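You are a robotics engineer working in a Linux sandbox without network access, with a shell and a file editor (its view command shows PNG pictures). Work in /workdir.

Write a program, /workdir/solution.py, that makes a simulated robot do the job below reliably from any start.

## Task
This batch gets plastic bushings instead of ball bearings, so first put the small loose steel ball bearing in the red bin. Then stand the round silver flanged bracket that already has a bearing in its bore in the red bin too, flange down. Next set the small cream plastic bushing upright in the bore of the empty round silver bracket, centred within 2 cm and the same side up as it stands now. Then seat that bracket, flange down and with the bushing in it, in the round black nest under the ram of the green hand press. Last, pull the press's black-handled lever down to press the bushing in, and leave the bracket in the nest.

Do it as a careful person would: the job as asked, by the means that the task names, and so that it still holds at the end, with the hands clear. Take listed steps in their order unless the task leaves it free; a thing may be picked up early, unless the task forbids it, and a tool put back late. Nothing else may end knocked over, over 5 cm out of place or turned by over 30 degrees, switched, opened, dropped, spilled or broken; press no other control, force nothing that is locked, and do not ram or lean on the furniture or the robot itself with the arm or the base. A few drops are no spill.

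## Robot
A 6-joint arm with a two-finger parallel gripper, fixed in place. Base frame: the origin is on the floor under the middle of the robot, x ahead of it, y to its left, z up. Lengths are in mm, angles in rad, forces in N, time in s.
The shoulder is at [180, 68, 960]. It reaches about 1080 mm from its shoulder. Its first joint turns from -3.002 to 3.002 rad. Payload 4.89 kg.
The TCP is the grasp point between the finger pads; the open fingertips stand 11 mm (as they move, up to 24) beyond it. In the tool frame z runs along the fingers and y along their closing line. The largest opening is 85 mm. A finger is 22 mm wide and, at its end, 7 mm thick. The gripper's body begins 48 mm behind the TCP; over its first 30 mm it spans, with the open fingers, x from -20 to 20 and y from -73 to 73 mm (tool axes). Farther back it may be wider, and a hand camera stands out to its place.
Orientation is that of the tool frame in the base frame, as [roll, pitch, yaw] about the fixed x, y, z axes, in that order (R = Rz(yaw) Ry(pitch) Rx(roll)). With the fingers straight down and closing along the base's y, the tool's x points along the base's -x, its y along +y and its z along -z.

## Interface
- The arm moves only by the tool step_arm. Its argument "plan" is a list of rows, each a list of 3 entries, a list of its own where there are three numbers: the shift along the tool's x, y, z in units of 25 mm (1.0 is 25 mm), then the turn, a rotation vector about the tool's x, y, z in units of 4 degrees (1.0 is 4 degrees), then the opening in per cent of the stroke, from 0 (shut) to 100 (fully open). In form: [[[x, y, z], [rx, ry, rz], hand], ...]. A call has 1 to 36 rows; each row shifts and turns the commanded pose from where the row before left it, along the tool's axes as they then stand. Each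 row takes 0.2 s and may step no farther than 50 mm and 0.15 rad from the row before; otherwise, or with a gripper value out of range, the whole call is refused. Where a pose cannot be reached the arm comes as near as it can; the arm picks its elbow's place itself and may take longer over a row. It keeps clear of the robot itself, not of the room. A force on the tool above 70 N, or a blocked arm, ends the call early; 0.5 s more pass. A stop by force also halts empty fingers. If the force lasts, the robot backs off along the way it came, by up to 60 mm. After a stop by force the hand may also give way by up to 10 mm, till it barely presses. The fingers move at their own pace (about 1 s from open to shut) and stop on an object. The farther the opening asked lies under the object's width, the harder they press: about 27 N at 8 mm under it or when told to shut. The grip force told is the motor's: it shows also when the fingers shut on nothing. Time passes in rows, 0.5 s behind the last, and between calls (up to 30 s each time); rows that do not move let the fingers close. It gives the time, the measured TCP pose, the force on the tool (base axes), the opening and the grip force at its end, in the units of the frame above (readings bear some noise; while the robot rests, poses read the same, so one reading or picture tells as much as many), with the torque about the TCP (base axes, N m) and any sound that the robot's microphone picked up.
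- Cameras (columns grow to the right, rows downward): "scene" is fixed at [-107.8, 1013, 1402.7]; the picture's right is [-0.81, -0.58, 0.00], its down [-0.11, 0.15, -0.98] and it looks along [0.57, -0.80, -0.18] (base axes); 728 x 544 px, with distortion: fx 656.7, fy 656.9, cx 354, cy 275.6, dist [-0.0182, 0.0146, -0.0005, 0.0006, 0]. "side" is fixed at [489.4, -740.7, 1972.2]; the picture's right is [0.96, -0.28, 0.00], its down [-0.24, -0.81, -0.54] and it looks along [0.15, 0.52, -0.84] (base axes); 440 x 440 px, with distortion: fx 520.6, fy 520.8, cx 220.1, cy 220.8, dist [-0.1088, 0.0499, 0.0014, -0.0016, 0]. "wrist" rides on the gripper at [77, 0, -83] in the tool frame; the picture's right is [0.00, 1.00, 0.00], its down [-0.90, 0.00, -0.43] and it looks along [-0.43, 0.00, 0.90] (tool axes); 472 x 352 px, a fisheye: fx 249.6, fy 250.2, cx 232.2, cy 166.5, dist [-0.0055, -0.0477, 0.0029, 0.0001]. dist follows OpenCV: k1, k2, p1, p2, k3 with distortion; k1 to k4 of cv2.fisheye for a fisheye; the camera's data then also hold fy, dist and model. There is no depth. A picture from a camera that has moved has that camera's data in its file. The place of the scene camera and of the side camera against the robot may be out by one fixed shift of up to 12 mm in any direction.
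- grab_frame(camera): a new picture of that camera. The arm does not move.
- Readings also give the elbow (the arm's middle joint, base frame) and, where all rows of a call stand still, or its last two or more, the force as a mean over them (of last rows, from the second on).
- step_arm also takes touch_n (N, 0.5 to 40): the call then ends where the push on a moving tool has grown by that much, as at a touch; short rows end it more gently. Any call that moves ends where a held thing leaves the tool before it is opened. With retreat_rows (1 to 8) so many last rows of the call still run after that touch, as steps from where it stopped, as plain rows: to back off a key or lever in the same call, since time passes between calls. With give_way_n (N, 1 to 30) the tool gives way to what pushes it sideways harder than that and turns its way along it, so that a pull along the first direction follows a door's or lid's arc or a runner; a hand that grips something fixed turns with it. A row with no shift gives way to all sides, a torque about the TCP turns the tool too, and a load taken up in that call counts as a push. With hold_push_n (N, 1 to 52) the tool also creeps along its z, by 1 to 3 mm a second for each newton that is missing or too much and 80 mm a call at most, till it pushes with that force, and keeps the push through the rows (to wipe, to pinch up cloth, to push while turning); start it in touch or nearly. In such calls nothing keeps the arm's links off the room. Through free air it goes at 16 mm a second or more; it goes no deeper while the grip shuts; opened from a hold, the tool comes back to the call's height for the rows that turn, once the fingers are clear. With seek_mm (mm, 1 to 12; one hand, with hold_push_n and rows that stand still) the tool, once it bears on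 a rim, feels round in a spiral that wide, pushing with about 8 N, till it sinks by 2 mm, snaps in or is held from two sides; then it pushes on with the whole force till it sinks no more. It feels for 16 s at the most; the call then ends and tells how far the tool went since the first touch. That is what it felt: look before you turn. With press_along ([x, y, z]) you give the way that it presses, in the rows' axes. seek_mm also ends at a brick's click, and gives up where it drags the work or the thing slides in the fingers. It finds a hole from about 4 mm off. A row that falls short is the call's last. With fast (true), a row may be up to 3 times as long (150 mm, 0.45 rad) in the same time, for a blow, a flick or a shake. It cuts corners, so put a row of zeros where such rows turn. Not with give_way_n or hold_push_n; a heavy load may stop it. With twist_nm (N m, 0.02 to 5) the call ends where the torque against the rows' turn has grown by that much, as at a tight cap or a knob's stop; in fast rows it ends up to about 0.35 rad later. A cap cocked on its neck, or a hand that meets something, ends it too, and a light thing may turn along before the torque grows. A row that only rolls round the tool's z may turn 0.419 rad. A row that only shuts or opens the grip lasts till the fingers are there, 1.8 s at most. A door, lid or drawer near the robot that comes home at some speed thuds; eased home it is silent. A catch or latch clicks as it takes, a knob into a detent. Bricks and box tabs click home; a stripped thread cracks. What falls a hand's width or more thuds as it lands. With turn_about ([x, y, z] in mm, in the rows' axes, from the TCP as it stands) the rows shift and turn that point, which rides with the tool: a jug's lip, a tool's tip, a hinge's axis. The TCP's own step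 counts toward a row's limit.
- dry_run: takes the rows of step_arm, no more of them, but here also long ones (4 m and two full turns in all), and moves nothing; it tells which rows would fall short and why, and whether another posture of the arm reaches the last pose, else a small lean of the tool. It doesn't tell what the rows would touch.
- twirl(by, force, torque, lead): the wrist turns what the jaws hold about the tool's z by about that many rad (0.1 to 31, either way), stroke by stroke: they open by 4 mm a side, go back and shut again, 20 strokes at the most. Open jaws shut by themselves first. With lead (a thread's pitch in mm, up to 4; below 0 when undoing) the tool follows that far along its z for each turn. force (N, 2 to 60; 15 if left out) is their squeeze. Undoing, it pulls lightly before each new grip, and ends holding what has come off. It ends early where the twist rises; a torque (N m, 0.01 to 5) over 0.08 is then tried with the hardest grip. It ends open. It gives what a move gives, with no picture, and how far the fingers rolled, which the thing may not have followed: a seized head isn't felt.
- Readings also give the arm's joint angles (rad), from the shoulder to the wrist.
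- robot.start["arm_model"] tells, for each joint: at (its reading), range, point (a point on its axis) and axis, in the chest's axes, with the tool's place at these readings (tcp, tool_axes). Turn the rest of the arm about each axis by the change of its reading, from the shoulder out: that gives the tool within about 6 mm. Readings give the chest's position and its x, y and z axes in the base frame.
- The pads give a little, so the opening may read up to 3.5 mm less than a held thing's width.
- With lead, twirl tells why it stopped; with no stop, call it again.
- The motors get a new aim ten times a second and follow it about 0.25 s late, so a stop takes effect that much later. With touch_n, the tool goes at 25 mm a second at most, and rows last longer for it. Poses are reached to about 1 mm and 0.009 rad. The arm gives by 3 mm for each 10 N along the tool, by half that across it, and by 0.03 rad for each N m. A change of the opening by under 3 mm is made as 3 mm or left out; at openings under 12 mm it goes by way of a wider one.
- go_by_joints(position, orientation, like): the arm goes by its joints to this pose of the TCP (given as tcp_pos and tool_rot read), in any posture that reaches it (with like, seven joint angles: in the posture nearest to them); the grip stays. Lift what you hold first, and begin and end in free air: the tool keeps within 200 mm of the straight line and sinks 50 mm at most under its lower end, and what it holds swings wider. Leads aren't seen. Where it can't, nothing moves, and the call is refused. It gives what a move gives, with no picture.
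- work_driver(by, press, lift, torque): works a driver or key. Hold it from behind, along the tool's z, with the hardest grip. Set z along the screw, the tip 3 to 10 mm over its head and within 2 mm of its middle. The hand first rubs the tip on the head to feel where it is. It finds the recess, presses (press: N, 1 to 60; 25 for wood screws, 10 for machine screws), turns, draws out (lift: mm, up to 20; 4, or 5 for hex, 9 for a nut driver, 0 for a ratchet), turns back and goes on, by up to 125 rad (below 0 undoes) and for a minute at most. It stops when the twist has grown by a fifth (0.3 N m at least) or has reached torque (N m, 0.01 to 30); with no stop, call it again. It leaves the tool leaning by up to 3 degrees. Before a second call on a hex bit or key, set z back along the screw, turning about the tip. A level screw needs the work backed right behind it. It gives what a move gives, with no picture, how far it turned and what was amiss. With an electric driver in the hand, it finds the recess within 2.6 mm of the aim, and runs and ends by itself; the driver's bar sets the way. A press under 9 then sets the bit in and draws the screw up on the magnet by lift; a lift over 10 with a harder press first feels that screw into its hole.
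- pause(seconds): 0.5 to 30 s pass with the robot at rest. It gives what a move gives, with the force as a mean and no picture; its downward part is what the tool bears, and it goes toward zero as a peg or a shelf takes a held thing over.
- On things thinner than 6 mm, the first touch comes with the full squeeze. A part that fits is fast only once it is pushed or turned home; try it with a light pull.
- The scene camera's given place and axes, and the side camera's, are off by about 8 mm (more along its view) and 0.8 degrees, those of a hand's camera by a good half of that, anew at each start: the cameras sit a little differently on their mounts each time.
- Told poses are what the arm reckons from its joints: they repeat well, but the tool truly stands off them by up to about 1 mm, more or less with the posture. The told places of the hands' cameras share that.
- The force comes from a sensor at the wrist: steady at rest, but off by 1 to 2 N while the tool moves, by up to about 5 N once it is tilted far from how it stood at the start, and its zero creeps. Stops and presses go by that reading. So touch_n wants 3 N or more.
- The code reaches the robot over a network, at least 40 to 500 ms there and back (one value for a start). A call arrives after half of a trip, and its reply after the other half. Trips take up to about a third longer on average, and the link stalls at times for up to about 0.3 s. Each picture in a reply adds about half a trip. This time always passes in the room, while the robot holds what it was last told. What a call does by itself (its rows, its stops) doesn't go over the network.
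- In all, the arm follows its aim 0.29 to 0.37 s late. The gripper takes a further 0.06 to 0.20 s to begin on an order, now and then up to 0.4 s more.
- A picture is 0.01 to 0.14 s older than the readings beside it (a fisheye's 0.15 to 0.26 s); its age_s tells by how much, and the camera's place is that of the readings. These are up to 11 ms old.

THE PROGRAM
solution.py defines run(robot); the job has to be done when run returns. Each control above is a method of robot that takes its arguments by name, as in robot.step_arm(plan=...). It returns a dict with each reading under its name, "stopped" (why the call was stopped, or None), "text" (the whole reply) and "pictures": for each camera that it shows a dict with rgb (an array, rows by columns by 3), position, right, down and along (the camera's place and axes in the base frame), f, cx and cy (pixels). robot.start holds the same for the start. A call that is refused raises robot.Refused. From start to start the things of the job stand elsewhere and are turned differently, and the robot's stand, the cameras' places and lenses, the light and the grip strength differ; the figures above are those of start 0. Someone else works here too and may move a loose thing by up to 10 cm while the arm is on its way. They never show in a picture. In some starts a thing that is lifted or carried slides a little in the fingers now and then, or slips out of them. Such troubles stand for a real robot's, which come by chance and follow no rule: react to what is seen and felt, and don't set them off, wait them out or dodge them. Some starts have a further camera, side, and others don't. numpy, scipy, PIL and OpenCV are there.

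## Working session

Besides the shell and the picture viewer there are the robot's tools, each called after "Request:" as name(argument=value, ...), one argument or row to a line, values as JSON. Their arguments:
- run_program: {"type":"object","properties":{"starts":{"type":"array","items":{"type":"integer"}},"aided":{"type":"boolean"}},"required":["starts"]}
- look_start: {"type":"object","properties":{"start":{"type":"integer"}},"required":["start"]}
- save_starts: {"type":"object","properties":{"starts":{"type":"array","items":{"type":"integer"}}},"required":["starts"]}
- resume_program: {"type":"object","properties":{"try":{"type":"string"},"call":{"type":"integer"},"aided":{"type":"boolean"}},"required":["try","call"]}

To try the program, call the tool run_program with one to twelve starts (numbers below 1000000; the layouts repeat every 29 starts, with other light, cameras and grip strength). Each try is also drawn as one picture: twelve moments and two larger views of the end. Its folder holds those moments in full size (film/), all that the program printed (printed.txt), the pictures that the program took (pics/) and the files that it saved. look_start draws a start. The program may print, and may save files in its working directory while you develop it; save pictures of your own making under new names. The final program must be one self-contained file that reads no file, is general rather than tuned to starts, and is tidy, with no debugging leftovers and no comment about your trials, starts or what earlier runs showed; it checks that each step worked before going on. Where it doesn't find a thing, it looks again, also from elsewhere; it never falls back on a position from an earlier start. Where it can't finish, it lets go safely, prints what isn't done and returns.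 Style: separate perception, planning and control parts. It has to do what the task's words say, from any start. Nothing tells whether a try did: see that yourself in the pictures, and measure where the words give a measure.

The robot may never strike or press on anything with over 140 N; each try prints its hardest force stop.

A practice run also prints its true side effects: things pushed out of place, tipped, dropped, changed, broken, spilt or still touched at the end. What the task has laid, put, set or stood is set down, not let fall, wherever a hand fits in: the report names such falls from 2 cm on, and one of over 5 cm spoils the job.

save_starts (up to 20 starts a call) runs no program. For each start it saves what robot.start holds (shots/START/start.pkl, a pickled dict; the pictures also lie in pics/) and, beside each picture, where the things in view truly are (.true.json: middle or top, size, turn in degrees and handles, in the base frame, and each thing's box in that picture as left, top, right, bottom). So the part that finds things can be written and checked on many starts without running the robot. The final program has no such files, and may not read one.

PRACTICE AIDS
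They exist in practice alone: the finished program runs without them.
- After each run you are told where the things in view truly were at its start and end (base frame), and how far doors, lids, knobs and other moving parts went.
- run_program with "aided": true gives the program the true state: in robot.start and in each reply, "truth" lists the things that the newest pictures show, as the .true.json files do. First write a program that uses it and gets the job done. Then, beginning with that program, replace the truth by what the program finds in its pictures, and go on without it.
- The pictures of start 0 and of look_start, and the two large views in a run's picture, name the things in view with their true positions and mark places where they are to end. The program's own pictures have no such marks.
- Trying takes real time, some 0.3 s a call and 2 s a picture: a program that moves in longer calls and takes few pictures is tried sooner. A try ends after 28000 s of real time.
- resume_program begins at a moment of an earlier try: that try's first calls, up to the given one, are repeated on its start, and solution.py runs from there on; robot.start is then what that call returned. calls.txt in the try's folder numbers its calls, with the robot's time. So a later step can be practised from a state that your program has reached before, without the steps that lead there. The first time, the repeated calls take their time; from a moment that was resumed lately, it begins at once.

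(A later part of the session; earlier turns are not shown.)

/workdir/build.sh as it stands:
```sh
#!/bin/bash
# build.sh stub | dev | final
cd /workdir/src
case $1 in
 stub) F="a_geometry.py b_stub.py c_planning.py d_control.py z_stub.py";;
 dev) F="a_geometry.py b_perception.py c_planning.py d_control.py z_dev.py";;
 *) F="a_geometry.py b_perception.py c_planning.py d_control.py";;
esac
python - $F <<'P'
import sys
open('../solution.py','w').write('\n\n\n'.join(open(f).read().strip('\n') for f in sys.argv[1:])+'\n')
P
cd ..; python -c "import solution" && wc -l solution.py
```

```bash
cd /workdir && cat src/c_planning.py
```

```text
# ======================================================================================
# Planning
# ======================================================================================
# A pose is [x, y, z, heading, tilt, roll] of the TCP. With no tilt the fingers point down;
# a tilt leans them forward along the heading, with the camera trailing below; the roll turns
# the tool about its own axis. Paths run straight in these six numbers, so that a held part
# stays upright between two poses of equal tilt.

FINGERS_DOWN = np.diag([-1.0, 1.0, -1.0])
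TRAVEL_MARGIN = 16.0     # room kept around the robot on its way
WORK_MARGIN = 3.0        # room kept around the hand at a part
HOVER = 34.0             # height of the last look over a place
SAFE_HEIGHT = 97.0       # at this height over a place the hand and its load clear the bin
DESCENT = (15, HOVER, 60, SAFE_HEIGHT)
NEST_HOVER = NEST_RIM + 10
NEST_TILT = 45 * DEG     # keeps the hand clear of both the bench and the ram
GRASP_TILTS = np.array([0, 8, 15, 22, -8, -15, -22, 30, -30, 38, -38, 45]) * DEG
TURNING_TILTS = np.arange(-62, 51, 8) * DEG
HANDLE_OPENING, HANDLE_STANDOFF = 56.0, 75.0


def make_pose(position, heading, tilt=0.0, roll=0.0):
    return np.array([*position, heading, tilt, roll], float)


def shifted(pose, shift):
    return pose + np.concatenate([shift, np.zeros(3)])


def backed_off(pose, distance):
    return shifted(pose, -distance * tool_axes(pose)[:, 2])


def hover_height(tilt):
    """The height of the last look over a part; a leaning hand looks from higher up."""
    return np.interp(tilt, [15 * DEG, NEST_TILT], [HOVER, SAFE_HEIGHT])


def tool_axes(poses):
    poses = np.asarray(poses)
    angles = poses[..., 3:] * [1, -1, -1]
    return Rotation.from_euler("ZYZ", angles).as_matrix() @ FINGERS_DOWN


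def poses_from_axes(positions, axes):
    """Poses for a run of well tilted tool frames, with no jumps in their angles."""
    heading, tilt, roll = Rotation.from_matrix(axes @ FINGERS_DOWN).as_euler("ZYZ").T
    angles = np.column_stack([wrap(heading + np.pi), tilt, wrap(np.pi - roll)])
    return np.hstack([positions, np.unwrap(angles, axis=0)])


def sample_path(corners, stride, turn):
    """Poses along a path, at most a stride and a turn apart."""
    poses = [corners[0]]
    for start, end in zip(corners, corners[1:]):
        change = end - start
        count = max(np.linalg.norm(change[:3]) / stride, np.abs(change[3:]).sum() / turn, 1)
        poses.extend(np.linspace(start, end, int(np.ceil(count)) + 1)[1:])
    return np.array(poses)


@dataclass
class Hold:
    """A held part."""
    kind: Kind
    tilt: float              # the hand's tilt for setting it down
    in_hand: np.ndarray      # its foot in the tool's frame
    lean: float = 0.0        # how far it still leans forward at that tilt

    def pose(self, foot, heading):
        """The pose that puts the part on a given spot."""
        pose = make_pose(foot + self.kind.radius * abs(np.sin(self.lean)) * UP, heading, self.tilt)
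        return shifted(pose, -tool_axes(pose) @ self.in_hand)

    def spheres(self):
        """Spheres that fill the part, in the tool's frame."""
        points = np.vstack([circle(12) * (self.kind.radius - 4) + 4 * UP,
                            circle(12) * 6 + (self.kind.height - 4) * UP])
        upright = tool_axes(make_pose(np.zeros(3), 0.0, self.tilt + self.lean))
        return np.column_stack([points @ upright + self.in_hand, np.full(len(points), 4.0)])


def planned_hold(kind, tilt, off_middle):
    """A hold that puts the lowest corner of the fingertips at the part's gripping height."""
    corner = 10.0 * np.clip(tilt / (30 * DEG), -1, 1)
    lowest = np.array([corner, 0.0, fingertip_reach(np.mean(kind.widths))])
    rise = kind.tip_height + (11.0 - abs(corner)) * abs(np.sin(tilt))
    upright = tool_axes(make_pose(np.zeros(3), 0.0, tilt))
    return Hold(kind, tilt, lowest + np.array([off_middle, 0.0, -rise]) @ upright)


def turning_hold(kind, in_hand, upright):
    """The hold that sets a part down as near to its upright tilt as the bench lets the hand go."""
    body = np.array([sphere for sphere in hand_spheres(kind.opening) if sphere[3] > 10])
    for tilt in np.linspace(upright, 0, 60):
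        hold = Hold(kind, tilt, in_hand, upright - tilt)
        pose = hold.pose(np.zeros(3), 0.0)
        if (pose[2] + body[:, :3] @ tool_axes(pose)[2] - body[:, 3]).min() > WORK_MARGIN + 2:
            break
    return hold


class Kinematics:
    """The arm in the posture it starts in: elbow up, wrist beside the forearm."""

    def __init__(self, start):
        model = start["arm_model"]
        base, shoulder, _, elbow, wrist, knuckle, flange = np.array(model["point"], float)
        sideways, outward = np.array(model["axis"][1]), -np.array(model["axis"][5])
        self.base = np.array(start["chest position"]) + base
        self.upper_arm = np.linalg.norm(np.cross(elbow - shoulder, sideways))
        self.forearm = np.linalg.norm(np.cross(wrist - elbow, sideways))
        self.offsets = [(point - base) @ sideways for point in (shoulder, elbow, knuckle)]
        self.wrist_link = (flange - knuckle) @ outward
        self.tool_length = (model["tcp"] - knuckle) @ np.array(model["tool_axes"][2])
        self.limits = np.delete(np.array(model["range"]), 2, axis=0) + [0.12, -0.12]
        self.limits[2, 0] = 0.3                      # elbow short of stretched
        self.limits[4] = 0.35, np.pi - 0.35          # wrist short of its singular line

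    def solve(self, poses):
        """Joint angles, whether they are allowed, and spheres that fill the arm's links."""
        axes = tool_axes(poses)
        centre = poses[:, :3] - self.tool_length * axes[:, :, 2] - self.base
        spread = self.offsets[2] / np.maximum(np.hypot(centre[:, 0], centre[:, 1]), 1e-6)
        swing = wrap(np.arctan2(centre[:, 1], centre[:, 0]) - np.arcsin(np.minimum(spread, 1)))
        radial = np.column_stack([np.cos(swing), np.sin(swing), np.zeros(len(swing))])
        sideways = np.cross(UP, radial)
        outward = unit(np.cross(axes[:, :, 2], sideways))
        knuckle = centre - self.wrist_link * outward
        out, high = (knuckle * radial).sum(1), knuckle[:, 2]
        fold = ((out ** 2 + high ** 2 - self.upper_arm ** 2 - self.forearm ** 2)
                / (2 * self.upper_arm * self.forearm))
        bend = np.arccos(np.clip(fold, -1, 1))
        lean = np.arctan2(out, high) - np.arctan2(
            self.forearm * np.sin(bend), self.upper_arm + self.forearm * np.cos(bend))
        pitch = np.arctan2(-outward[:, 2], (outward * radial).sum(1))
        joints = np.column_stack([
            swing, lean, bend, wrap(lean + bend - pitch - 1.8) + 1.8,
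            np.arccos(np.clip((axes[:, :, 2] * sideways).sum(1), -1, 1)),
            np.arctan2((axes[:, :, 1] * outward).sum(1), -(axes[:, :, 0] * outward).sum(1))])
        allowed = ((joints > self.limits[:, 0]) & (joints < self.limits[:, 1])).all(1)
        allowed &= spread < 0.7

        upper = self.upper_arm * (np.sin(lean)[:, None] * radial + np.cos(lean)[:, None] * UP)
        shoulder, elbow = self.offsets[0] * sideways, upper + self.offsets[1] * sideways
        wrist = knuckle + (self.offsets[1] - self.offsets[2]) * sideways
        links = [(shoulder + upper / 2, shoulder + upper, 4, 72), (elbow, elbow, 1, 72),
                 (elbow, wrist + 22 * unit(wrist - elbow), 10, 61),
                 (wrist - 12 * sideways, knuckle + 12 * sideways, 5, 51),
                 (knuckle - 16 * outward, centre + 4 * outward, 4, 50),
                 (centre - 18 * axes[:, :, 2], centre + 20 * axes[:, :, 2], 2, 50)]
        centres = np.concatenate([np.linspace(a, b, n, axis=1) for a, b, n, _ in links], axis=1)
        radii = np.concatenate([np.full(n, radius) for _, _, n, radius in links])
        return joints, allowed, centres + self.base, radii

    def is_smooth(self, poses):
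        """Whether no joint jumps between poses that follow each other closely."""
        return np.abs(np.diff(self.solve(poses)[0], axis=0)).max(initial=0) <= 0.45

    def unwound(self, pose, like):
        """The same pose, its angles chosen so that the last joint need not pass its stop."""
        joints = self.solve(np.array([pose, like]))[0]
        pose = pose.copy()
        pose[5] = like[5] + wrap(pose[5] - like[5])
        wound = [q[5] - q[0] + p[3] - p[5] for q, p in zip(joints, (pose, like))]
        pose[3] -= 2 * np.pi * np.round((wound[0] - wound[1]) / (2 * np.pi))
        return pose

    def bearing_of(self, point):
        """The heading that points from the robot to a place."""
        return np.arctan2(point[1] - self.base[1], point[0] - self.base[0])


class Planner:
    """Chooses grasps, places and ways that the arm reaches with room to spare."""

    def __init__(self, kinematics, scene):
        self.arm, self.scene = kinematics, scene
        self.random = np.random.default_rng(0)
        self.padding = 0.0       # more room around the arm's links, once they have been blocked
        self.variety = 0.0       # how far to stray from the best choice, once that has failed

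    def room(self, poses, spheres, blocks, floor=None):
        """The least gap around the robot at each pose; far below zero where out of reach."""
        poses = np.atleast_2d(poses)
        gaps = np.full(len(poses), -1000.0)
        _, allowed, links, link_radii = self.arm.solve(poses)
        for chosen in np.array_split(np.flatnonzero(allowed), 1 + allowed.sum() // 400):
            if not len(chosen):
                continue
            hand = (poses[chosen, None, :3]
                    + spheres[:, :3] @ tool_axes(poses[chosen]).transpose(0, 2, 1))
            centres = np.concatenate([hand, links[chosen]], axis=1)
            radii = np.concatenate([spheres[:, 3], link_radii + self.padding])
            gap = distance_to_blocks(centres, radii, blocks)
            to_forearm = np.linalg.norm(hand[:, ::6, None] - links[chosen, None, :13], axis=3)
            gap = np.minimum(gap, to_forearm.min((1, 2)) - 80)
            headroom = centres[..., 2] - radii - BENCH_Z
            if floor is None:
                headroom = headroom[:, radii > 10]
            gaps[chosen] = np.minimum(gap, headroom.min(1) + (floor or 0.0))
        return gaps

    def room_along(self, corners, spheres, blocks):
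        poses = sample_path(corners, 12.0, 0.08)
        return self.room(poses, spheres, blocks).min() if self.arm.is_smooth(poses) else -1000.0

    def room_in_descent(self, poses, spheres, blocks, heights):
        """The least gap on the way straight down to each pose."""
        gaps = self.room(poses, spheres, blocks)
        for height in heights:
            open_ = gaps > 0
            if open_.any():
                above = shifted(poses[open_], height * UP)
                gaps[open_] = np.minimum(gaps[open_], self.room(above, spheres, blocks))
        return gaps

    def merit(self, poses, gaps, enough=14.0):
        """Favours room, then an upright hand, a bent elbow and an unwound wrist."""
        joints = self.arm.solve(poses)[0]
        merit = (np.minimum(gaps, enough) - 0.12 * np.abs(poses[:, 4]) / DEG
                 - 14 * np.maximum(0.65 - joints[:, 2], 0) - 0.7 * np.abs(joints[:, 5]))
        merit += self.random.normal(0, self.variety, len(poses))
        return np.where(gaps >= WORK_MARGIN, merit, -np.inf)

    # ---- ways ----

    def lifted_clear(self, pose, spheres, blocks):
        """The lowest pose straight over this one that has room to travel."""
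        stack = np.array([shifted(pose, height * UP) for height in np.arange(0, 170, 8.0)])
        gaps = self.room(stack, spheres, blocks, floor=0.0)
        blocked = np.flatnonzero(gaps < min(gaps[0], WORK_MARGIN) - 2)
        gaps = np.minimum(gaps[:blocked[0]] if len(blocked) else gaps, TRAVEL_MARGIN + 3)
        best = int(np.argmax(gaps - 0.5 * np.arange(len(gaps))))
        return stack[best], gaps[best]

    def way(self, start, goal, spheres, loaded=False):
        """Corners of a free path from one pose to another; a load is kept low and over the bench."""
        blocks, goal = obstacles(self.scene), self.arm.unwound(goal, start)
        ends = [self.lifted_clear(pose, spheres, blocks) for pose in (start, goal)]
        (first, first_gap), (last, last_gap) = ends
        if last_gap < WORK_MARGIN:
            raise OutOfReach("the place is out of reach")

        def length(corners):
            steps = np.diff(corners, axis=0)
            return np.linalg.norm(steps[:, :3], axis=1).sum() + 12 * (np.abs(steps).sum(1) > 1).sum()

        def overhang(corners):
            depths = self.scene.press.to_local(corners[:, :3])[:, 0]
            return max(BENCH_DEPTH[0] + 25 - depths.min(), depths.max() - BENCH_DEPTH[1] + 25, 0)

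        def roomy(poses):
            """Near an end that is tight, less room will do."""
            near = [gap - 1 + 0.05 * np.linalg.norm(poses[:, :3] - end[:3], axis=1)
                    for end, gap in ends]
            usual = np.clip(min(first_gap, last_gap) - 2, 10, TRAVEL_MARGIN)
            margins = np.minimum(np.minimum(*near), usual)
            return (self.room(poses, spheres, blocks, floor=0.0) >= margins).all()

        heads = [[first, *self.low_leg(first, last, spheres, blocks)]] * loaded + [[first]]
        limits = [overhang(np.array([first, last]))] * loaded + [np.inf]
        for limit, detours, head in product(limits, (self.plain_detours, self.random_detours), heads):
            ways = [np.array([*head, *between, last]) for between in detours(head[-1], last)]
            for corners in sorted(ways, key=length):
                if overhang(corners) <= limit + 1 and roomy(corners):
                    poses = sample_path(corners, 12.0, 0.08)
                    if self.arm.is_smooth(poses) and roomy(poses):
                        return [start, *corners, goal]
        raise OutOfReach("no free way was found")

    def low_leg(self, first, last, spheres, blocks):
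        """A level stretch toward a higher pose, as far as there is room, and the rise after it."""
        low = np.linspace(first, last, 30)
        high = low.copy()
        low[:, 2], high[:, 2] = first[2], max(first[2], last[2])
        leeway = bin_leeway(self.scene) if in_bin(self.scene, last[:3]) else []
        gaps = self.room(low, spheres, [*blocks, *leeway], floor=0.0)
        free = np.logical_and.accumulate(gaps >= TRAVEL_MARGIN)
        free &= self.room(high, spheres, blocks) >= TRAVEL_MARGIN
        end = np.flatnonzero(free).max(initial=0)
        return [low[end], high[end]]

    def plain_detours(self, first, last):
        """Ways that rise, draw back from the press and the shelf, or do both."""
        press = self.scene.press

        def moved(pose, height, depth):
            u, v, z = press.to_local(pose[:3])
            return make_pose(press.to_base([min(u, depth), v, max(z, height)]), *pose[3:])

        yield []
        for height in (0, 835, 865, 895, 930, 980):
            for depth in (np.inf, 40, -20, -62, -120, -200, -280):
                rise, sink = moved(first, height, np.inf), moved(last, height, np.inf)
                out, back = moved(first, height, depth), moved(last, height, depth)
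                yield from ([rise, out, back, sink], [rise, out, sink], [rise, back, sink])

    def random_detours(self, first, last):
        for _ in range(250):
            between = [first + share * (last - first) for share in np.sort(self.random.random(2))]
            for pose in between:
                pose[:4] += self.random.normal([0, 0, 60, 0], [130, 130, 80, 0.4])
            yield between

    # ---- grasps and places ----

    def headings(self, hold, foot, without=()):
        """Poses that hold a part on a spot, and their merits."""
        headings = self.arm.bearing_of(foot) + np.arange(-180, 180, 7.5) * DEG
        poses = np.array([hold.pose(foot, heading) for heading in headings])
        blocks = obstacles(self.scene, without=(hold.kind, *without))
        gaps = self.room_in_descent(poses, hand_spheres(hold.kind.opening), blocks, DESCENT)
        eyes = poses[:, :3] + hover_height(hold.tilt) * UP + tool_axes(poses) @ HAND_CAMERA
        return poses, self.merit(poses, gaps) - self.hidden(foot, eyes, hold.kind.radius + 2)

    def bore_places(self, hold):
        """Poses that hold the bushing as deep in the bracket as the fingers go, and their merits."""
        foot = self.scene.parts[EMPTY] + (BOSS_HEIGHT - BUSHING.tip_height) * UP
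        return self.headings(hold, foot, without=(EMPTY,))

    def bin_places(self, hold):
        """Poses that stand a held part on a free spot in the bin, and their merits."""
        kind, scene = hold.kind, self.scene
        span = BIN_INNER - kind.radius - 12
        spots = scene.bin.to_base([(u, v, BIN_FLOOR_Z) for u in np.linspace(-span[0], span[0], 7)
                                   for v in np.linspace(-span[1], span[1], 5)])
        for other, foot in scene.parts.items():
            if other is not kind:
                spots = spots[np.linalg.norm(spots - foot, axis=1) > 46]
        turned = np.array([hold.pose(np.zeros(3), scene.bin.yaw + turn)
                           for turn in np.arange(0, 360, 15) * DEG])
        poses = np.concatenate([shifted(turned, spot) for spot in spots])
        spheres = np.vstack([hand_spheres(kind.opening), hold.spheres()])
        blocks = obstacles(scene, without=(kind,))
        gaps = self.room_in_descent(poses, spheres, blocks, (40, SAFE_HEIGHT))
        central = np.linalg.norm(scene.bin.to_local(spots)[:, :2], axis=1) < 30
        crowding = np.repeat(8 * central * (kind is BEARING), len(turned))    # the bracket comes next
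        return poses, self.merit(poses, gaps, enough=18.0) - crowding

    def place_below(self, hold, start):
        """The pose that stands a held part right under where it is, if there is room."""
        foot = start[:3] + tool_axes(start) @ hold.in_hand
        pose = shifted(start, (resting_height(self.scene, foot) - foot[2]) * UP)
        spheres = np.vstack([hand_spheres(hold.kind.opening), hold.spheres()])
        gaps = self.room(sample_path([start, pose], 6.0, 0.08), spheres, obstacles(self.scene))
        free = gaps.min() > min(gaps[0] - 1, 1)
        return pose if free and over_bench(self.scene.press, foot, (-25, 0)) else None

    def bench_place(self, hold, start):
        """A pose that stands a held part on an open spot of the bench, before the shelf."""
        spots = self.scene.press.to_base([(u, v, BENCH_Z) for u in (-30, 10, 50)
                                          for v in range(150, 620, 30)])
        blocks = obstacles(self.scene, without=(hold.kind,))
        gaps = distance_to_blocks(spots[:, None] + 6 * UP, np.zeros(1), blocks, horizon=110.0)
        gaps = np.minimum(gaps, self.scene.press.to_local(spots)[:, 0] - BENCH_DEPTH[0])
        order = np.argsort(0.03 * np.linalg.norm(spots - start[:3], axis=1) - gaps)
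        for spot in spots[order][gaps[order] > hold.kind.radius + 15]:
            pose = self.choose(*self.headings(hold, spot), start)
            if pose is not None:
                return pose
        raise Trouble("there is no open spot on the bench")

    def wrist_turns(self, poses, others):
        """How far the wrist's joints turn, all told, from each pose to each of the others."""
        wrists, other_wrists = (self.arm.solve(group)[0][:, 3:] for group in (poses, others))
        return np.abs(wrists[:, None] - other_wrists).sum(2)

    def choose(self, poses, merits, start):
        """The best of some poses to go to from a given one, or None."""
        merits = merits - 1.5 * self.wrist_turns(poses, start[None])[:, 0]
        return poses[np.argmax(merits)] if np.isfinite(merits.max()) else None

    def grasp(self, kind, places=None, tilts=GRASP_TILTS):
        """The grasp that does best over taking the part, carrying it and setting it down, or None."""
        best, best_merit = None, -np.inf
        for off_middle, tilt in product((0, 5, -5, 8, -8), tilts):
            if off_middle and abs(tilt) > 20 * DEG:
                continue
            hold = planned_hold(kind, tilt, off_middle)
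            poses, merits = self.headings(hold, self.scene.parts[kind])
            merits = merits - 1.2 * abs(off_middle)
            if places and merits.max() > best_merit:
                goals, goal_merits = places(hold)
                merits = np.max(np.minimum(merits[:, None], goal_merits)
                                - 1.5 * self.wrist_turns(poses, goals), axis=1)
            if merits.max() > best_merit:
                best, best_merit = poses[np.argmax(merits)], merits.max()
        return best

    def turning_grasp(self, kind, lie):
        """The grasp of a fallen part that lets the hand turn it nearest to upright, and the hold."""
        headings, tilts, depths, off_middle = np.array([
            (heading, *others) for heading, *others
            in product(np.arange(0, 360, 7.5) * DEG, TURNING_TILTS, (0.5, 3, 6), (0, 6, -6))
            if abs(lie.axis @ [-np.sin(heading), np.cos(heading), 0]) < 0.26]).T
        poses = np.column_stack([np.zeros((len(tilts), 3)), headings, tilts, np.zeros(len(tilts))])
        axes, reach = tool_axes(poses), fingertip_reach(2 * kind.radius) - depths
        rim = lie.foot + np.mean(kind.discs[0][1:]) * lie.axis
        poses[:, :3] = rim - off_middle[:, None] * axes[:, :, 0] - reach[:, None] * axes[:, :, 2]
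        across, forward = axes[:, :, 1] @ lie.axis, np.cross(axes[:, :, 1], UP) @ lie.axis
        uprights = wrap(tilts + np.arctan2(forward, lie.axis[2]))
        unturned = np.abs(uprights - np.clip(uprights, -62 * DEG, 45 * DEG))

        gaps = self.room_in_descent(poses, hand_spheres(kind.opening),
                                    obstacles(self.scene, without=(kind,)), DESCENT)
        shut = self.room(poses, hand_spheres(2 * kind.radius), [], floor=BENCH_Z - lie.level)
        merits = (self.merit(poses, np.where(shut > 2.5, gaps, 0), enough=8.0) + 0.7 * depths
                  - 0.4 * unturned / DEG - 15 * np.abs(across) - 0.8 * np.abs(off_middle))
        best = np.argmax(merits)
        if not np.isfinite(merits[best]):
            return None, None
        return poses[best], turning_hold(kind, (lie.foot - poses[best, :3]) @ axes[best],
                                         uprights[best])

    def nudge(self, kind):
        """A pose of the shut fingers behind a part or on it, and a shift that draws it into the open."""
        place, blocks = self.scene.parts[kind], obstacles(self.scene, without=(kind,))
        spots = place + circle(24)[:, None] * np.arange(10, 61, 10)[:, None]
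        gaps = distance_to_blocks(spots.reshape(-1, 1, 3) + 7 * UP, np.zeros(1), blocks, horizon=70.0)
        gaps = gaps.reshape(spots.shape[:2]) * over_bench(self.scene.press, spots, (-40, -20))
        way = np.argmax(gaps.sum(1))
        shift = spots[way, max(np.argmax(gaps[way]), 1)] - place

        options = list(product(np.arange(0, 360, 15) * DEG, GRASP_TILTS[:10], (0, 0.5, 1.0, 1.6)))
        poses = np.array([backed_off(make_pose(
            place - behind * kind.radius * unit(shift) + (6 if behind > 1 else kind.height) * UP,
            heading, tilt), fingertip_reach(0)) for heading, tilt, behind in options])
        gaps = np.minimum(*(self.room_in_descent(ends, hand_spheres(0), blocks, DESCENT)
                            for ends in (poses, shifted(poses, shift))))
        merits = self.merit(poses, gaps, enough=8.0) + 8 * np.array(options)[:, 2]
        if not np.isfinite(merits.max()):
            raise Trouble(f"the hand has no room to reach the {kind.label}")
        return poses[np.argmax(merits)], shift

    def nest_approach(self, hold):
        """Poses beside the press, seated in the nest, and drawn back from it."""
        press, spheres = self.scene.press, hand_spheres(FITTED.opening)
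        blocks = obstacles(self.scene, without=(FITTED,))
        best, best_merit = None, -np.inf
        for offset, entry in product(np.arange(-60, 31, 10) * DEG, np.array([95, 125, 180]) * DEG):
            heading = press.yaw + offset
            seated = hold.pose(press.to_base([0, 0, NEST_Z]), heading)
            over = shifted(seated, NEST_HOVER * UP)
            beside = shifted(over, turn_z(press.yaw + entry) @ [105, 0, 0])
            away = shifted(over, turn_z(heading) @ [-125, 0, 8])
            if self.room_along([seated, over, away], spheres, blocks) > WORK_MARGIN:
                gap = self.room_along([beside, over], spheres, blocks)
                merit = self.merit(seated[None], np.array([gap]))[0] - 3 * abs(offset) - 4 * entry
                if merit > best_merit:
                    best, best_merit = np.array([beside, seated, away]), merit
        if best is None:
            raise Trouble("the hand cannot reach the nest")
        return best

    def lever_arc(self, angles, around, slant, flip):
        """Poses that turn with the handle, with one finger before it and one behind."""
        press = self.scene.press
        swings = Rotation.from_rotvec(np.outer(LEVER_LEAN - angles, [0, 1, 0])).as_matrix()
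        pointing = turn_z(-around) @ [np.sin(slant), 0.0, -np.cos(slant)]
        closing = turn_z(-around) @ [0.0, flip, 0.0]
        grip = np.column_stack([np.cross(closing, pointing), closing, pointing])
        positions = press.to_base(LEVER_PIVOT + swings @ (HANDLE_REACH * UP + 2 * pointing))
        return poses_from_axes(positions, turn_z(press.yaw) @ swings @ grip)

    def lever_grip(self):
        """How far round the handle, how slanted and which side up the hand holds it."""
        blocks, spheres = obstacles(self.scene, lever=False), hand_spheres(HANDLE_OPENING)
        best, best_merit = None, -np.inf
        for grip in product(np.arange(35, 76, 5) * DEG, np.arange(70, 91, 5) * DEG, (1, -1)):
            arc = self.lever_arc(np.linspace(0, LEVER_TRAVEL, 11), *grip)
            corners = np.array([backed_off(arc[0], HANDLE_STANDOFF), *arc])
            joints, allowed = self.arm.solve(corners)[:2]
            merit = grip[0] + 1.5 * min(joints[:, 2].min(), 0.7) + np.sin(joints[:, 4]).min()
            merit -= max(np.abs(joints[:, 5]).max() - 2.5, 0)
            if allowed.all() and merit > best_merit:
                if self.room_along(corners, spheres, blocks) > 12:
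                    best, best_merit = grip, merit
        if best is None:
            raise Trouble("the arm cannot follow the lever")
        return best

    # ---- places to look from ----

    def hidden(self, target, eyes, radius):
        """How far tall things reach into the view of a round place, from each of some eyes."""
        blocks = obstacles(self.scene, without=self.scene.parts)
        tall = blocks[blocks[:, 2] + blocks[:, 5] > target[2] + 20]
        sight = np.linspace(target + 4 * UP, eyes, 30, axis=1)[:, 1:]
        return np.maximum(radius - distance_to_blocks(sight, np.zeros(1), tall), 0)

    def viewpoint(self, target, distance, spheres, tilts, slope, turn):
        """A pose with a clear view down on a place, at about a given distance, slope and heading."""
        offsets, tilts, aims, farther = np.array(list(product(
            np.arange(-150, 151, 15) * DEG, tilts, np.arange(5, 36, 10) * DEG, (0, 40, 90)))).T
        headings, slopes = self.scene.press.yaw + turn + offsets, tilts + aims
        eyes = target + (distance + farther[:, None]) * np.column_stack([
            -np.sin(slopes) * np.cos(headings), -np.sin(slopes) * np.sin(headings), np.cos(slopes)])
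        poses = np.column_stack([eyes, headings, tilts, np.zeros(len(eyes))])
        poses[:, :3] -= tool_axes(poses) @ HAND_CAMERA

        blocks = obstacles(self.scene, without=self.scene.parts)
        costs = np.abs(offsets) + 2 * np.abs(slopes - slope) + np.abs(tilts) + farther / 30
        costs += 0.15 * self.hidden(target, eyes, 26)
        costs += self.random.normal(0, 0.2 * self.variety, len(costs))
        costs[self.room(poses, spheres, blocks, floor=0.0) < TRAVEL_MARGIN + 4] = np.inf
        if np.isinf(costs.min()):
            raise OutOfReach("there is no place to look from")
        return poses[np.argmin(costs)]

    def lookouts(self):
        """Places on the bench to search, each with a heading to look at it from."""
        spots = [(70, 150), (70, 340), (70, 530), (20, -170), (70, 720), (210, 480), (210, 250),
                 (170, 60), (50, -350)]
        return [(self.scene.press.to_base([u, v, BENCH_Z]), turn * DEG)
                for turn in (0, 70, -70) for u, v in spots]

    def overview(self):
        """A pose well clear of everything, with the press and the bench's edge in sight."""
        return make_pose(self.scene.press.to_base([-200, 200, 1170]), self.scene.press.yaw)
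```

```bash
cd /workdir && cat src/d_control.py
```

```text
# ======================================================================================
# Control
# ======================================================================================

MAX_ROWS, ROW_SHIFT, ROW_TURN = 36, 25.0, 4 * DEG
LONGEST_SHIFT, LONGEST_TURN = 48.0, 0.145
TRAVEL_STRIDE, CARRY_STRIDE, GUARDED_STRIDE, FEELING_STRIDE = 38.0, 24.0, 5.0, 1.5
DEAD_BAND, DEAD_TURN = 1.2, 0.006      # how far the arm may rest from the pose it was told
GUARD_FORCE, TOUCH_FORCE, PRESS_FORCE = 7.0, 4.0, 26.0
CLOSEST_LOOK, CLOSE_LOOK, NEST_LOOK, WIDE_LOOK = 160.0, 205.0, 260.0, 330.0
HANDLE_WIDTHS = (22.0, 33.0)
LEVER_FREE, LEVER_PRESSING, LEVER_END = 80, 86, 94      # degrees; the ram meets the bushing at 87
ATTEMPTS, MOST_LEADS, MOST_TURNS = 8, 20, 5


class Arm:
    """Drives the robot along paths, and keeps track of the pose that it was last told."""

    def __init__(self, robot):
        self.robot, self.reading = robot, robot.start
        self.told_position, self.told_axes = self.position, self.axes
        self.pose = make_pose(self.position, np.arctan2(-self.axes[1, 0], -self.axes[0, 0]))
        self.trail = self.pose[None]
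        self.trim = np.zeros(3)
        self.opening = self.width
        self.gripped = 0.0       # the width of the part in the fingers, for as long as they have it

    @property
    def position(self):
        return np.array(self.reading["tcp_pos"], float)

    @property
    def axes(self):
        return Rotation.from_euler("xyz", self.reading["tool_rot"]).as_matrix()

    @property
    def width(self):
        return self.reading["gripper_width"]

    def send(self, poses, **options):
        """One call of the robot, with a row for each pose. Tells why it was stopped, if it was."""
        rows, grip = [], float(np.clip(100 * self.opening / STROKE, 0, 100))
        position, axes = self.told_position, self.told_axes
        for target, turned in zip(poses[:, :3] + self.trim, tool_axes(poses)):
            shift = limited(axes.T @ (target - position), LONGEST_SHIFT)
            turn = limited(Rotation.from_matrix(axes.T @ turned).as_rotvec(), LONGEST_TURN)
            rows.append([np.round(shift / ROW_SHIFT, 6).tolist(),
                         np.round(turn / ROW_TURN, 6).tolist(), grip])
            position, axes = position + axes @ shift, axes @ Rotation.from_rotvec(turn).as_matrix()
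        try:
            self.reading = self.robot.step_arm(plan=rows, **options)
        except self.robot.Refused as refusal:
            raise Trouble(f"a move was refused: {refusal}") from refusal
        stopped = self.reading["stopped"] or self.reckon(position, axes)
        if stopped:
            self.take_stock(sample_path([self.pose, *poses], 2.0, 0.01))
        else:
            self.pose = poses[-1]
        if self.width < self.gripped - 4 or "left the tool" in (stopped or ""):
            self.gripped = 0.0
            raise Trouble("the fingers have lost their hold")
        return stopped

    def reckon(self, position, axes):
        """Keep the told pose within the arm's dead band of the measured one; tell if it is far off."""
        slack = position - self.position
        twist = Rotation.from_matrix(self.axes.T @ axes).as_rotvec()
        band = DEAD_BAND + 0.3 * np.linalg.norm(self.reading["ft_force"])
        turn = DEAD_TURN + 0.03 * np.linalg.norm(self.reading["ft_torque"])
        self.told_position = self.position + limited(slack, band)
        self.told_axes = self.axes @ Rotation.from_rotvec(limited(twist, turn)).as_matrix()
        far_off = np.linalg.norm(slack) > band + 15 or np.linalg.norm(twist) > turn + 0.12
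        return "the arm fell short" if far_off else None

    def nearest(self, path):
        """The index of the pose on a path that the tool is nearest to."""
        return int(np.argmin(np.linalg.norm(path[:, :3] - self.position, axis=1)
                             + 200 * np.linalg.norm(tool_axes(path) - self.axes, axis=(1, 2))))

    def take_stock(self, path):
        """After a stop, go on from where the tool got to."""
        self.told_position, self.told_axes, self.trim = self.position, self.axes, np.zeros(3)
        self.trail = path[:self.nearest(path) + 1]
        self.pose = make_pose(self.position, *self.trail[-1, 3:])

    def follow(self, corners, stride=TRAVEL_STRIDE, touch=None, smooth=False):
        """Move through the corners. With a touch force, tells whether a touch ended the move."""
        poses, corners = [self.pose], [self.pose, *corners]
        for start, end in zip(corners, corners[1:]):
            if np.abs(end - start).max() > 1e-6:
                poses.extend(sample_path([start, end], stride, 0.12)[1:])
                poses.extend([] if smooth else [end])
        poses = np.array([*poses, corners[-1]])
        options = {"touch_n": touch} if touch else {}
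        for first in range(0, len(poses), MAX_ROWS):
            stopped = self.send(poses[first:first + MAX_ROWS], **options)
            if not stopped:
                continue
            if touch and "as much as was asked" in stopped:
                return True
            self.send(self.trail[:-30:-4])
            raise Blocked(stopped)
        return False

    def approach(self, *corners):
        """Move slowly through what should be free air, and back if the hand meets something."""
        for corner in corners:
            start = self.pose
            if self.follow([corner], GUARDED_STRIDE, touch=GUARD_FORCE):
                self.follow([start], 2 * GUARDED_STRIDE)
                raise Trouble("the hand met something")

    def rise(self, height, stride=2 * GUARDED_STRIDE):
        self.follow([shifted(self.pose, height * UP)], stride)

    def settle(self):
        """Take up what the arm falls short of its pose, for the moves that follow."""
        for _ in range(2):
            miss = self.pose[:3] - self.position
            if np.linalg.norm(miss[:2]) > 0.3:
                self.trim = np.clip(self.trim + miss * [1, 1, 0], -2.0, 2.0)
                self.follow([])

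    def set_opening(self, opening):
        if abs(opening - self.opening) > 1:
            self.opening = opening
            self.send(self.pose[None])

    def shot(self):
        """A picture of the hand camera, taken when the arm has come to rest."""
        self.send(np.array([self.pose] * 2))
        picture = self.robot.grab_frame(camera="wrist")["pictures"]["wrist"]
        return Shot(picture, self.position, self.axes, self.width)


class Worker:
    """Moves about, looks for things, takes them and sets them down."""

    def __init__(self, robot):
        self.arm, self.scene = Arm(robot), Scene()
        self.planner = Planner(Kinematics(robot.start), self.scene)
        self.eyes = Eyes(self.scene)
        self.hold = None
        self.releases = []       # where parts have left the fingers, the latest first

    # ---- moving ----

    def load_spheres(self):
        return self.hold.spheres() if self.hold else np.zeros((0, 4))

    def spheres(self):
        return np.vstack([hand_spheres(self.arm.width), self.load_spheres()])

    def travel(self, goal):
        """Go to a pose by a free way. Returns the whole turns that its angles were changed by."""
        arm = self.arm
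        *free, end = self.planner.way(arm.pose, goal, self.spheres(), bool(self.hold))
        arm.trim = np.zeros(3)
        arm.follow(free, CARRY_STRIDE if self.hold else TRAVEL_STRIDE)
        if np.abs(end - arm.pose).max() > 1e-6:
            arm.approach(end)
        return end - goal

    def check_way_down(self, pose, without):
        """Make sure that nothing has come into the way since it was planned."""
        blocks = obstacles(self.scene, without)
        if (self.eyes.stray_red is not None
                or self.planner.room_along([self.arm.pose, pose], self.spheres(), blocks) < 1):
            raise Trouble("the way down is no longer free")

    # ---- looking ----

    def shot(self):
        return self.eyes.keep(self.arm.shot())

    def look(self):
        """Take a picture; each one also tells where the bin stands now."""
        view = self.eyes.view(self.shot(), self.load_spheres())
        self.eyes.watch_bin(view)
        return view

    def go_to_see(self, place, distance, slope=15 * DEG, turn=0.0):
        tilts = [self.hold.tilt] if self.hold else np.array([0, 15, 30, 45]) * DEG
        self.travel(self.planner.viewpoint(place, distance, self.spheres(), tilts, slope, turn))

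    def scan(self, place, turn):
        """Look over a stretch of the bench. Returns places where parts may stand."""
        self.go_to_see(place, WIDE_LOOK, 20 * DEG, turn)
        return [sighting.foot for sighting in self.eyes.sightings(self.look(), place, 230)]

    def inspect(self, place, expected=(), turn=0.0):
        """Note which part stands at a place. Returns places near it where others may stand."""
        if place[2] > BIN_FLOOR_Z:
            self.go_to_see(place, NEST_LOOK, 40 * DEG, turn)
        else:
            self.go_to_see(place, CLOSE_LOOK, 15 * DEG, turn)
        view = self.look()
        self.eyes.identify(view, place, expected)
        if any(kind in self.scene.parts for kind in expected):
            return []
        return [sighting.foot for sighting in self.eyes.sightings(view, place, 115)]

    def search(self, wanted, leads, lookouts):
        """Follow up leads, and look over the bench for more, till one of the wanted parts is known."""
        parts, inspected = self.scene.parts, []
        while not any(kind in parts for kind in wanted):
            leads = [lead for lead in leads if all(np.linalg.norm(lead - place) > 15
                                                   for place in [*parts.values(), *inspected])]
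            if not leads and not lookouts or len(inspected) > MOST_LEADS:
                raise NotFound(f"the {wanted[0].label} was not found")
            with suppress(OutOfReach):
                if leads:
                    inspected.append(leads[0])
                    leads += self.inspect(leads[0])
                else:
                    leads = self.scan(*lookouts.pop(0))
        return leads

    def locate(self, *wanted):
        """Measure a part from close by, and search for it if it is not where it was."""
        parts = self.scene.parts
        if not any(kind in parts for kind in wanted):
            self.stand_up(wanted[0])
        last, leads = [parts.pop(kind) for kind in wanted if kind in parts][0], []
        for turn in (0.0, -90 * DEG):
            if not any(kind in parts for kind in wanted):
                leads += self.inspect(last, wanted, turn)
        self.search(wanted, leads, [(last, 0.0), (last, 90 * DEG), *self.planner.lookouts()])

    def examine(self, kind, place, distance, reach):
        """How a part lies near a place, as seen from three sides, or None."""
        self.scene.parts[kind.fallen], views = place, []
        for turn in np.array([20, -100, 140]) * DEG:
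            with suppress(OutOfReach):
                self.go_to_see(place, distance, 30 * DEG, turn)
                views.append(self.look())
        return self.eyes.lie(views, kind, place, reach) if views else None

    def find_fallen(self, kind):
        """Look for a part that may lie any way up, first where parts were last let go."""
        for place in self.releases[:3] + [place for place, turn in self.planner.lookouts() if not turn]:
            lie = self.examine(kind, place, CLOSE_LOOK + 15, reach=100)
            if lie and (lie.lean or np.linalg.norm(lie.place - place) > 50):
                lie = self.examine(kind, lie.place, CLOSEST_LOOK, reach=0)
            if lie:
                self.scene.parts[kind.fallen] = lie.place
                return lie
        raise NotFound(f"the {kind.label} was not found")

    def find_bin(self):
        """Where the place of the bin is in doubt, look at it from above."""
        for place, turn in self.planner.lookouts()[::2]:
            red = self.eyes.stray_red
            if self.scene.bin and red is None:
                return
            self.go_to_see(place if red is None else red, 280, 10 * DEG, turn)
            self.look()
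        raise NotFound("the bin was not found")

    # ---- taking and setting down ----

    def take(self, kind, grasp):
        """Close in on a part, look at it again, grip it and lift it."""
        arm, parts = self.arm, self.scene.parts
        grasp = self.reach_over(kind, grasp)
        hover = hover_height(grasp[4]) * UP
        arm.approach(shifted(grasp, hover))
        foot = self.eyes.measure(self.look(), kind)
        grasp, parts[kind] = shifted(grasp, foot - parts[kind]), foot
        self.check_way_down(grasp, without=(kind,))
        arm.follow([shifted(grasp, hover)], GUARDED_STRIDE)
        arm.approach(grasp)
        self.grip(Hold(kind, grasp[4], arm.axes.T @ (foot - arm.position) * [1, 0, 1]))

    def reach_over(self, kind, grasp):
        """Bring the open hand over a grasp, and return that grasp as the arm will come to it."""
        if grasp is None:
            self.draw_out(kind)
            raise Trouble(f"the hand had no room to take the {kind.label}")
        self.arm.set_opening(kind.opening)
        return grasp + self.travel(shifted(grasp, SAFE_HEIGHT * UP))

    def draw_out(self, kind):
        """Draw a part out of a tight spot with the shut fingertips."""
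        arm, parts = self.arm, self.scene.parts
        pose, shift = self.planner.nudge(kind)
        arm.set_opening(0.0)
        pose = pose + self.travel(shifted(pose, SAFE_HEIGHT * UP))
        lowest = max(pose[2] - 12, parts[kind][2] + fingertip_reach(0) + 5)
        if arm.follow([shifted(pose, (min(lowest, pose[2]) - pose[2]) * UP)], 3.0, TOUCH_FORCE):
            arm.rise(-1.5)
        arm.follow([shifted(arm.pose, shift)], GUARDED_STRIDE, touch=3 * GUARD_FORCE)
        arm.rise(SAFE_HEIGHT - 20)
        parts[kind] = parts[kind] + shift
        self.releases.insert(0, parts[kind])
        self.doubt(kind)

    def doubt(self, kind):
        """Forget the place of a part that may have come to rest the wrong way up."""
        if kind is not BEARING:
            del self.scene.parts[kind]

    def grip(self, hold):
        arm, kind = self.arm, hold.kind
        arm.set_opening(0.0)
        if not kind.widths[0] <= arm.width <= kind.widths[1]:
            arm.set_opening(kind.opening)
            raise Trouble(f"the fingers missed the {kind.label}")
        self.hold, arm.gripped = hold, arm.width
        del self.scene.parts[kind]
        arm.rise(14, GUARDED_STRIDE)

    def stand_up(self, kind):
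        """Find a part that has fallen or gone missing, and turn it till it stands upright."""
        parts = self.scene.parts
        if self.hold:
            self.set_aside()
        for _ in range(MOST_TURNS):
            lie = self.find_fallen(kind)
            grasp, hold = self.planner.turning_grasp(kind.fallen, lie)
            if lie.lean < (1 if hold else 30) * DEG:
                parts[kind] = parts.pop(kind.fallen)
                return
            self.arm.approach(self.reach_over(kind.fallen, grasp))
            self.grip(hold)
            self.set_aside()
        raise Trouble(f"the {kind.label} does not stand upright")

    def feel_down(self, pose, start):
        """Lower the held part gently from a height over a pose; returns the height of the touch."""
        arm, near = self.arm, shifted(pose, start * UP)
        touched = (arm.pose[2] > near[2] + 1 and arm.follow([near], GUARDED_STRIDE, GUARD_FORCE)
                   or arm.follow([shifted(pose, -7 * UP)], FEELING_STRIDE, TOUCH_FORCE))
        if not touched:
            raise Trouble("nothing was felt under the part")
        return arm.position[2] - pose[2]

    def feel_for_seat(self, pose, start, seated, step):
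        """Lower the held part into a seat. Where it lands high, try around for a lower spot."""
        def height_at(spot):
            self.arm.rise(pose[2] + start - self.arm.pose[2], GUARDED_STRIDE)
            self.arm.follow([shifted(spot, start * UP)], GUARDED_STRIDE)
            self.arm.settle()
            return self.feel_down(spot, start)

        turns = pose[3] + np.array([0, 180, 90, 270, 45, 225, 135, 315]) * DEG
        spots, heights = [pose, *(shifted(pose, turn_z(turn) @ [step, 0, 0]) for turn in turns)], []
        for spot in spots:
            heights.append(height_at(spot))
            if heights[-1] <= seated or np.ptp(heights) > 4:
                break
        lowest = int(np.argmin(heights))
        return heights[-1] if lowest == len(heights) - 1 else height_at(spots[lowest])

    def let_go(self):
        """Open the fingers, and note the part under where it was held."""
        arm, hold, self.hold = self.arm, self.hold, None
        foot = arm.position + arm.axes @ hold.in_hand
        foot[2] = resting_height(self.scene, foot)
        self.scene.parts[hold.kind], arm.gripped = foot, 0.0
        self.releases.insert(0, foot)
        arm.set_opening(hold.kind.opening)

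    def set_aside(self, pose=None):
        """Stand the held part on an open spot of the bench, or at a pose right below."""
        if pose is None:
            pose = self.planner.bench_place(self.hold, self.arm.pose)
            pose = pose + self.travel(shifted(pose, HOVER * UP))
        self.feel_down(pose, 12)
        self.let_go()
        clear, _ = self.planner.lifted_clear(self.arm.pose, self.spheres(), obstacles(self.scene))
        self.arm.follow([clear], 2 * GUARDED_STRIDE)

    def tend_held_part(self):
        """Open the fingers if a part has slipped out of them; set it down if they hold it badly."""
        arm, hold = self.arm, self.hold
        if not hold or arm.gripped and hold.kind.upright:
            return
        arm.follow([])
        if arm.gripped:
            self.set_aside()
        elif arm.width < 8:
            self.let_go()
        else:
            arm.gripped = arm.width
            hold.in_hand -= arm.axes.T @ ((BOSS_HEIGHT - hold.kind.tip_height) * UP)
            self.set_aside(self.planner.place_below(hold, arm.pose))
        self.doubt(hold.kind)


class Job(Worker):
    """The steps of the job. Each one checks its result and can be tried again."""

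    def find_station(self):
        """Find the press, and with it the bench; then measure it from nearer and nearer."""
        arm, eyes, scene = self.arm, self.eyes, self.scene
        arm.set_opening(STROKE)
        if not scene.press:
            self.look_round()
        self.travel(self.planner.overview())
        eyes.press_shots = [self.shot()]
        press = scene.press
        scene.press, score = find_press(eyes.view(eyes.press_shots[0]), press.origin, 70, 4,
                                        press.yaw + np.arange(-7, 8) * DEG)
        if score < 0.5:
            scene.press = press
            raise Trouble("the press does not show well")
        for slope, turn in np.array([(40, 0), (35, -60)]) * DEG:
            self.go_to_see(scene.press.to_base([0, 0, NEST_Z]), NEST_LOOK + 10, slope, turn)
            eyes.press_shots.append(self.shot())
        eyes.measure_station()

    def look_round(self):
        """Look for the press from high up, turning the arm about its foot till it shows."""
        arm, foot = self.arm, self.planner.arm.base * [1, 1, 0]
        start, turned = arm.pose, 0
        for turn in (0, 30, 60, 90, -30, -60, 0):
            arm.follow([make_pose(foot + turn_z(angle) @ (start[:3] - foot), start[3] + angle)
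                        for angle in np.linspace(turned, turn, 9) * DEG], smooth=True)
            press, score = find_press(self.eyes.view(self.shot()), foot, 1150, 10,
                                      np.arange(0, 360, 5) * DEG)
            turned = turn
            if score > 0.55:
                self.scene.press = press
                return
        raise NotFound("the press was not found")

    def survey(self):
        """Find the bin and all four parts."""
        lookouts = self.planner.lookouts()
        leads = [lead for lookout in lookouts[:3] for lead in self.scan(*lookout)]
        self.find_bin()
        lookouts = lookouts[3:]
        for kind in KINDS:
            leads = self.search((kind,), leads, lookouts)
        self.eyes.measure_station()

    def put_in_bin(self, kind):
        arm, planner, scene = self.arm, self.planner, self.scene
        self.find_bin()
        if not self.hold:
            self.locate(kind)
            grasp = planner.grasp(kind, planner.bin_places)
            if grasp is None and in_bin(scene, scene.parts[kind]):
                return
            self.take(kind, grasp)
        pose = planner.choose(*planner.bin_places(self.hold), arm.pose)
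        if pose is None:
            self.set_aside()
            raise Trouble("the hand has no room in the bin")
        pose = pose + self.travel(shifted(pose, SAFE_HEIGHT * UP))
        self.look()
        if not self.eyes.bin_in_sight:
            self.eyes.stray_red = scene.bin.origin + BIN_RIM_Z * UP
        if not in_bin(scene, arm.position + arm.axes @ self.hold.in_hand):
            raise Trouble("the bin has moved")
        self.check_way_down(pose, without=())
        if self.feel_down(pose, 12) > 20:
            raise Trouble("something is in the way in the bin")
        self.let_go()
        arm.rise(SAFE_HEIGHT)
        self.locate(kind)
        if not in_bin(scene, scene.parts[kind]):
            raise Trouble(f"the {kind.label} is not in the bin")

    def fit_bushing(self):
        arm, planner, parts = self.arm, self.planner, self.scene.parts
        self.locate(EMPTY, FITTED)
        if FITTED in parts:
            parts.pop(BUSHING, None)
            return
        self.find_bin()
        if not self.hold:
            self.locate(BUSHING)
            self.take(BUSHING, planner.grasp(BUSHING, planner.bore_places))
        pose = planner.choose(*planner.bore_places(self.hold), arm.pose)
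        if pose is None:
            self.set_aside()
            raise Trouble("the hand has no room at the empty bracket")
        pose = pose + self.travel(shifted(pose, HOVER * UP))
        foot = self.eyes.measure(self.look(), EMPTY)
        pose, parts[EMPTY] = shifted(pose, foot - parts[EMPTY]), foot
        self.check_way_down(pose, without=(EMPTY,))
        arm.follow([shifted(pose, HOVER * UP)], GUARDED_STRIDE)
        arm.approach(shifted(pose, 17 * UP))
        if self.feel_for_seat(pose, 17, seated=5.0, step=1.3) > 5.0:
            raise Trouble("the bushing does not go into the bore")
        self.let_go()
        del parts[BUSHING]
        arm.rise(SAFE_HEIGHT)
        self.locate(EMPTY, FITTED)
        if FITTED not in parts:
            raise Trouble("the bushing is not in the bore")

    def bracket_in_nest(self):
        """Look at the bracket; tells whether it sits in the nest."""
        self.locate(EMPTY, FITTED)
        if FITTED not in self.scene.parts:
            raise Undone("the bushing has left the bracket")
        return np.linalg.norm(self.scene.press.to_local(self.scene.parts[FITTED])[:2]) < 8

    def seat_bracket(self):
        arm, planner = self.arm, self.planner
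        if not self.hold:
            if self.bracket_in_nest():
                return
            self.find_bin()
            grasp = planner.grasp(FITTED, tilts=[NEST_TILT])
            self.take(FITTED, planner.grasp(FITTED) if grasp is None else grasp)
        if self.hold.tilt != NEST_TILT:
            self.set_aside()
            raise Trouble("the bracket had to be moved to where the hand has room")
        poses = planner.nest_approach(self.hold)
        _, seated, away = poses + self.travel(poses[0])
        arm.approach(shifted(seated, NEST_HOVER * UP))
        self.feel_for_seat(seated, NEST_HOVER, seated=3.5, step=3.5)
        self.let_go()
        lifted = shifted(arm.pose, 9 * UP)
        arm.follow([lifted, backed_off(lifted, 25), away], GUARDED_STRIDE)
        if not self.bracket_in_nest():
            raise Trouble("the bracket is not in the nest")

    def pull_lever(self):
        arm, planner = self.arm, self.planner
        arc = planner.lever_arc(np.arange(LEVER_END + 1) * DEG, *planner.lever_grip())
        arm.set_opening(HANDLE_OPENING)
        arc += self.travel(backed_off(arc[0], HANDLE_STANDOFF))
        standoff = arm.pose
        arm.approach(arc[0])
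        try:
            arm.set_opening(0.0)
            self.check_handle()
            arm.follow(arc[4:LEVER_FREE + 1:4], CARRY_STRIDE, smooth=True)
            arm.follow(arc[LEVER_FREE + 1:], 2.5, touch=PRESS_FORCE, smooth=True)
            self.check_handle()
            if arm.nearest(arc) < LEVER_PRESSING:
                raise Trouble("the lever stopped short")
        finally:
            arm.follow([*arc[:arm.nearest(arc)][::-4], arc[0]], CARRY_STRIDE, smooth=True)
            arm.set_opening(HANDLE_OPENING)
            arm.follow([standoff], 2 * GUARDED_STRIDE)
        if not self.bracket_in_nest():
            raise Undone("the bracket has left the nest")

    def check_handle(self):
        if not HANDLE_WIDTHS[0] < self.arm.width < HANDLE_WIDTHS[1]:
            raise Trouble("the handle is not in the fingers")

    def recover(self, trouble, count):
        """Get ready to try a step again, with other choices each further time."""
        self.planner.padding += 7 * isinstance(trouble, Blocked)
        self.planner.variety = min(max(count - 1, 0), 3)

    def withdraw(self):
        """Set down what is still held, and take the hand away from the work."""
        self.planner.padding = self.planner.variety = 0.0
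        try:
            self.tend_held_part()
            if self.hold:
                self.set_aside()
            if self.scene.press:
                self.travel(self.planner.overview())
        except Trouble as trouble:
            print(f"The hand could not withdraw: {trouble}.")


def run(robot):
    job = Job(robot)
    steps = [("find the press", job.find_station),
             ("find the bin and the parts", job.survey),
             ("put the ball bearing in the bin", lambda: job.put_in_bin(BEARING)),
             ("stand the loaded bracket in the bin", lambda: job.put_in_bin(LOADED)),
             ("set the bushing in the empty bracket", job.fit_bushing),
             ("seat the bracket in the nest", job.seat_bracket),
             ("press the bushing in", job.pull_lever)]
    done, troubles = 0, [0] * len(steps)
    while done < len(steps) and max(troubles) < ATTEMPTS:
        name, step = steps[done]
        try:
            job.tend_held_part()
            step()
            done += 1
            job.planner.padding = job.planner.variety = 0.0
        except Trouble as trouble:
            print(f"Trying to {name}: {trouble}.")
            troubles[done] += trouble.attempts_used
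            job.recover(trouble, troubles[done])
            done -= isinstance(trouble, Undone)
    job.withdraw()
    left = "; ".join(name for name, _ in steps[done:])
    print(f"Not done: {left}." if left else "The job is done.")
```

```bash
cd /workdir && ./build.sh final && cp solution.py runs/sol_019.py && sed -n 283,325p src/b_perception.py
```

```text
2004 solution.py
                and np.mean(np.abs(self.misses(frame)) < 5) > 0.5)

    def fit(self, known=None):
        """The bin's frame, if three of its sides show; it takes all four to better a known one."""
        if self.hits is None:
            return None
        guesses, needed = [(*self.middle[:2], yaw) for yaw in np.arange(0, 180, 30) * DEG], 3
        if known:
            guesses, needed = [(known.x, known.y, known.yaw)], 4
        fits = []
        for numbers in guesses:
            for scale in (12.0, 2.0):
                fit = least_squares(lambda numbers: self.misses(Frame(*numbers)), numbers,
                                    x_scale=[1, 1, 0.01], loss="cauchy", f_scale=scale, max_nfev=15)
                numbers = fit.x
            fits.append(fit)
        frame = Frame(*min(fits, key=lambda fit: fit.cost).x)
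        grazing = np.abs(self.misses(frame)) < 3
        local = frame.to_local(self.hits[-1, grazing])[:, :2]
        at_ends = np.argmax(np.abs(local) - BIN_OUTER, axis=1) == 0
        sides = np.bincount(2 * at_ends + (np.where(at_ends, *local.T) > 0), minlength=4)
        good = grazing.mean() > 0.6 and (sides >= 8).sum() >= needed and not self.contradicts(frame)
        return frame if good else None


class RoundMarks:
    """Measures, for every place on a patch of a level surface, how well round marks fit there."""

    def __init__(self, view, middle, reach):
        self.view = view
        self.step = max(0.4 * np.linalg.norm(middle - view.position) / view.focal[0], 0.4)
        self.step = max(self.step, reach / 130)
        self.grid = level_grid(middle, reach + 30, self.step)
        self.toward = np.arctan2(*(view.position - middle)[1::-1])
        self.layers = {}

    def layer(self, height):
        """The picture laid on a level: its light, its edges by direction, and where it is clear."""
        if height not in self.layers:
            self.layers[height] = self.view.edges(self.grid + height * UP, self.step)
        return self.layers[height]

    def ring(self, radius, width, side=0):
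```

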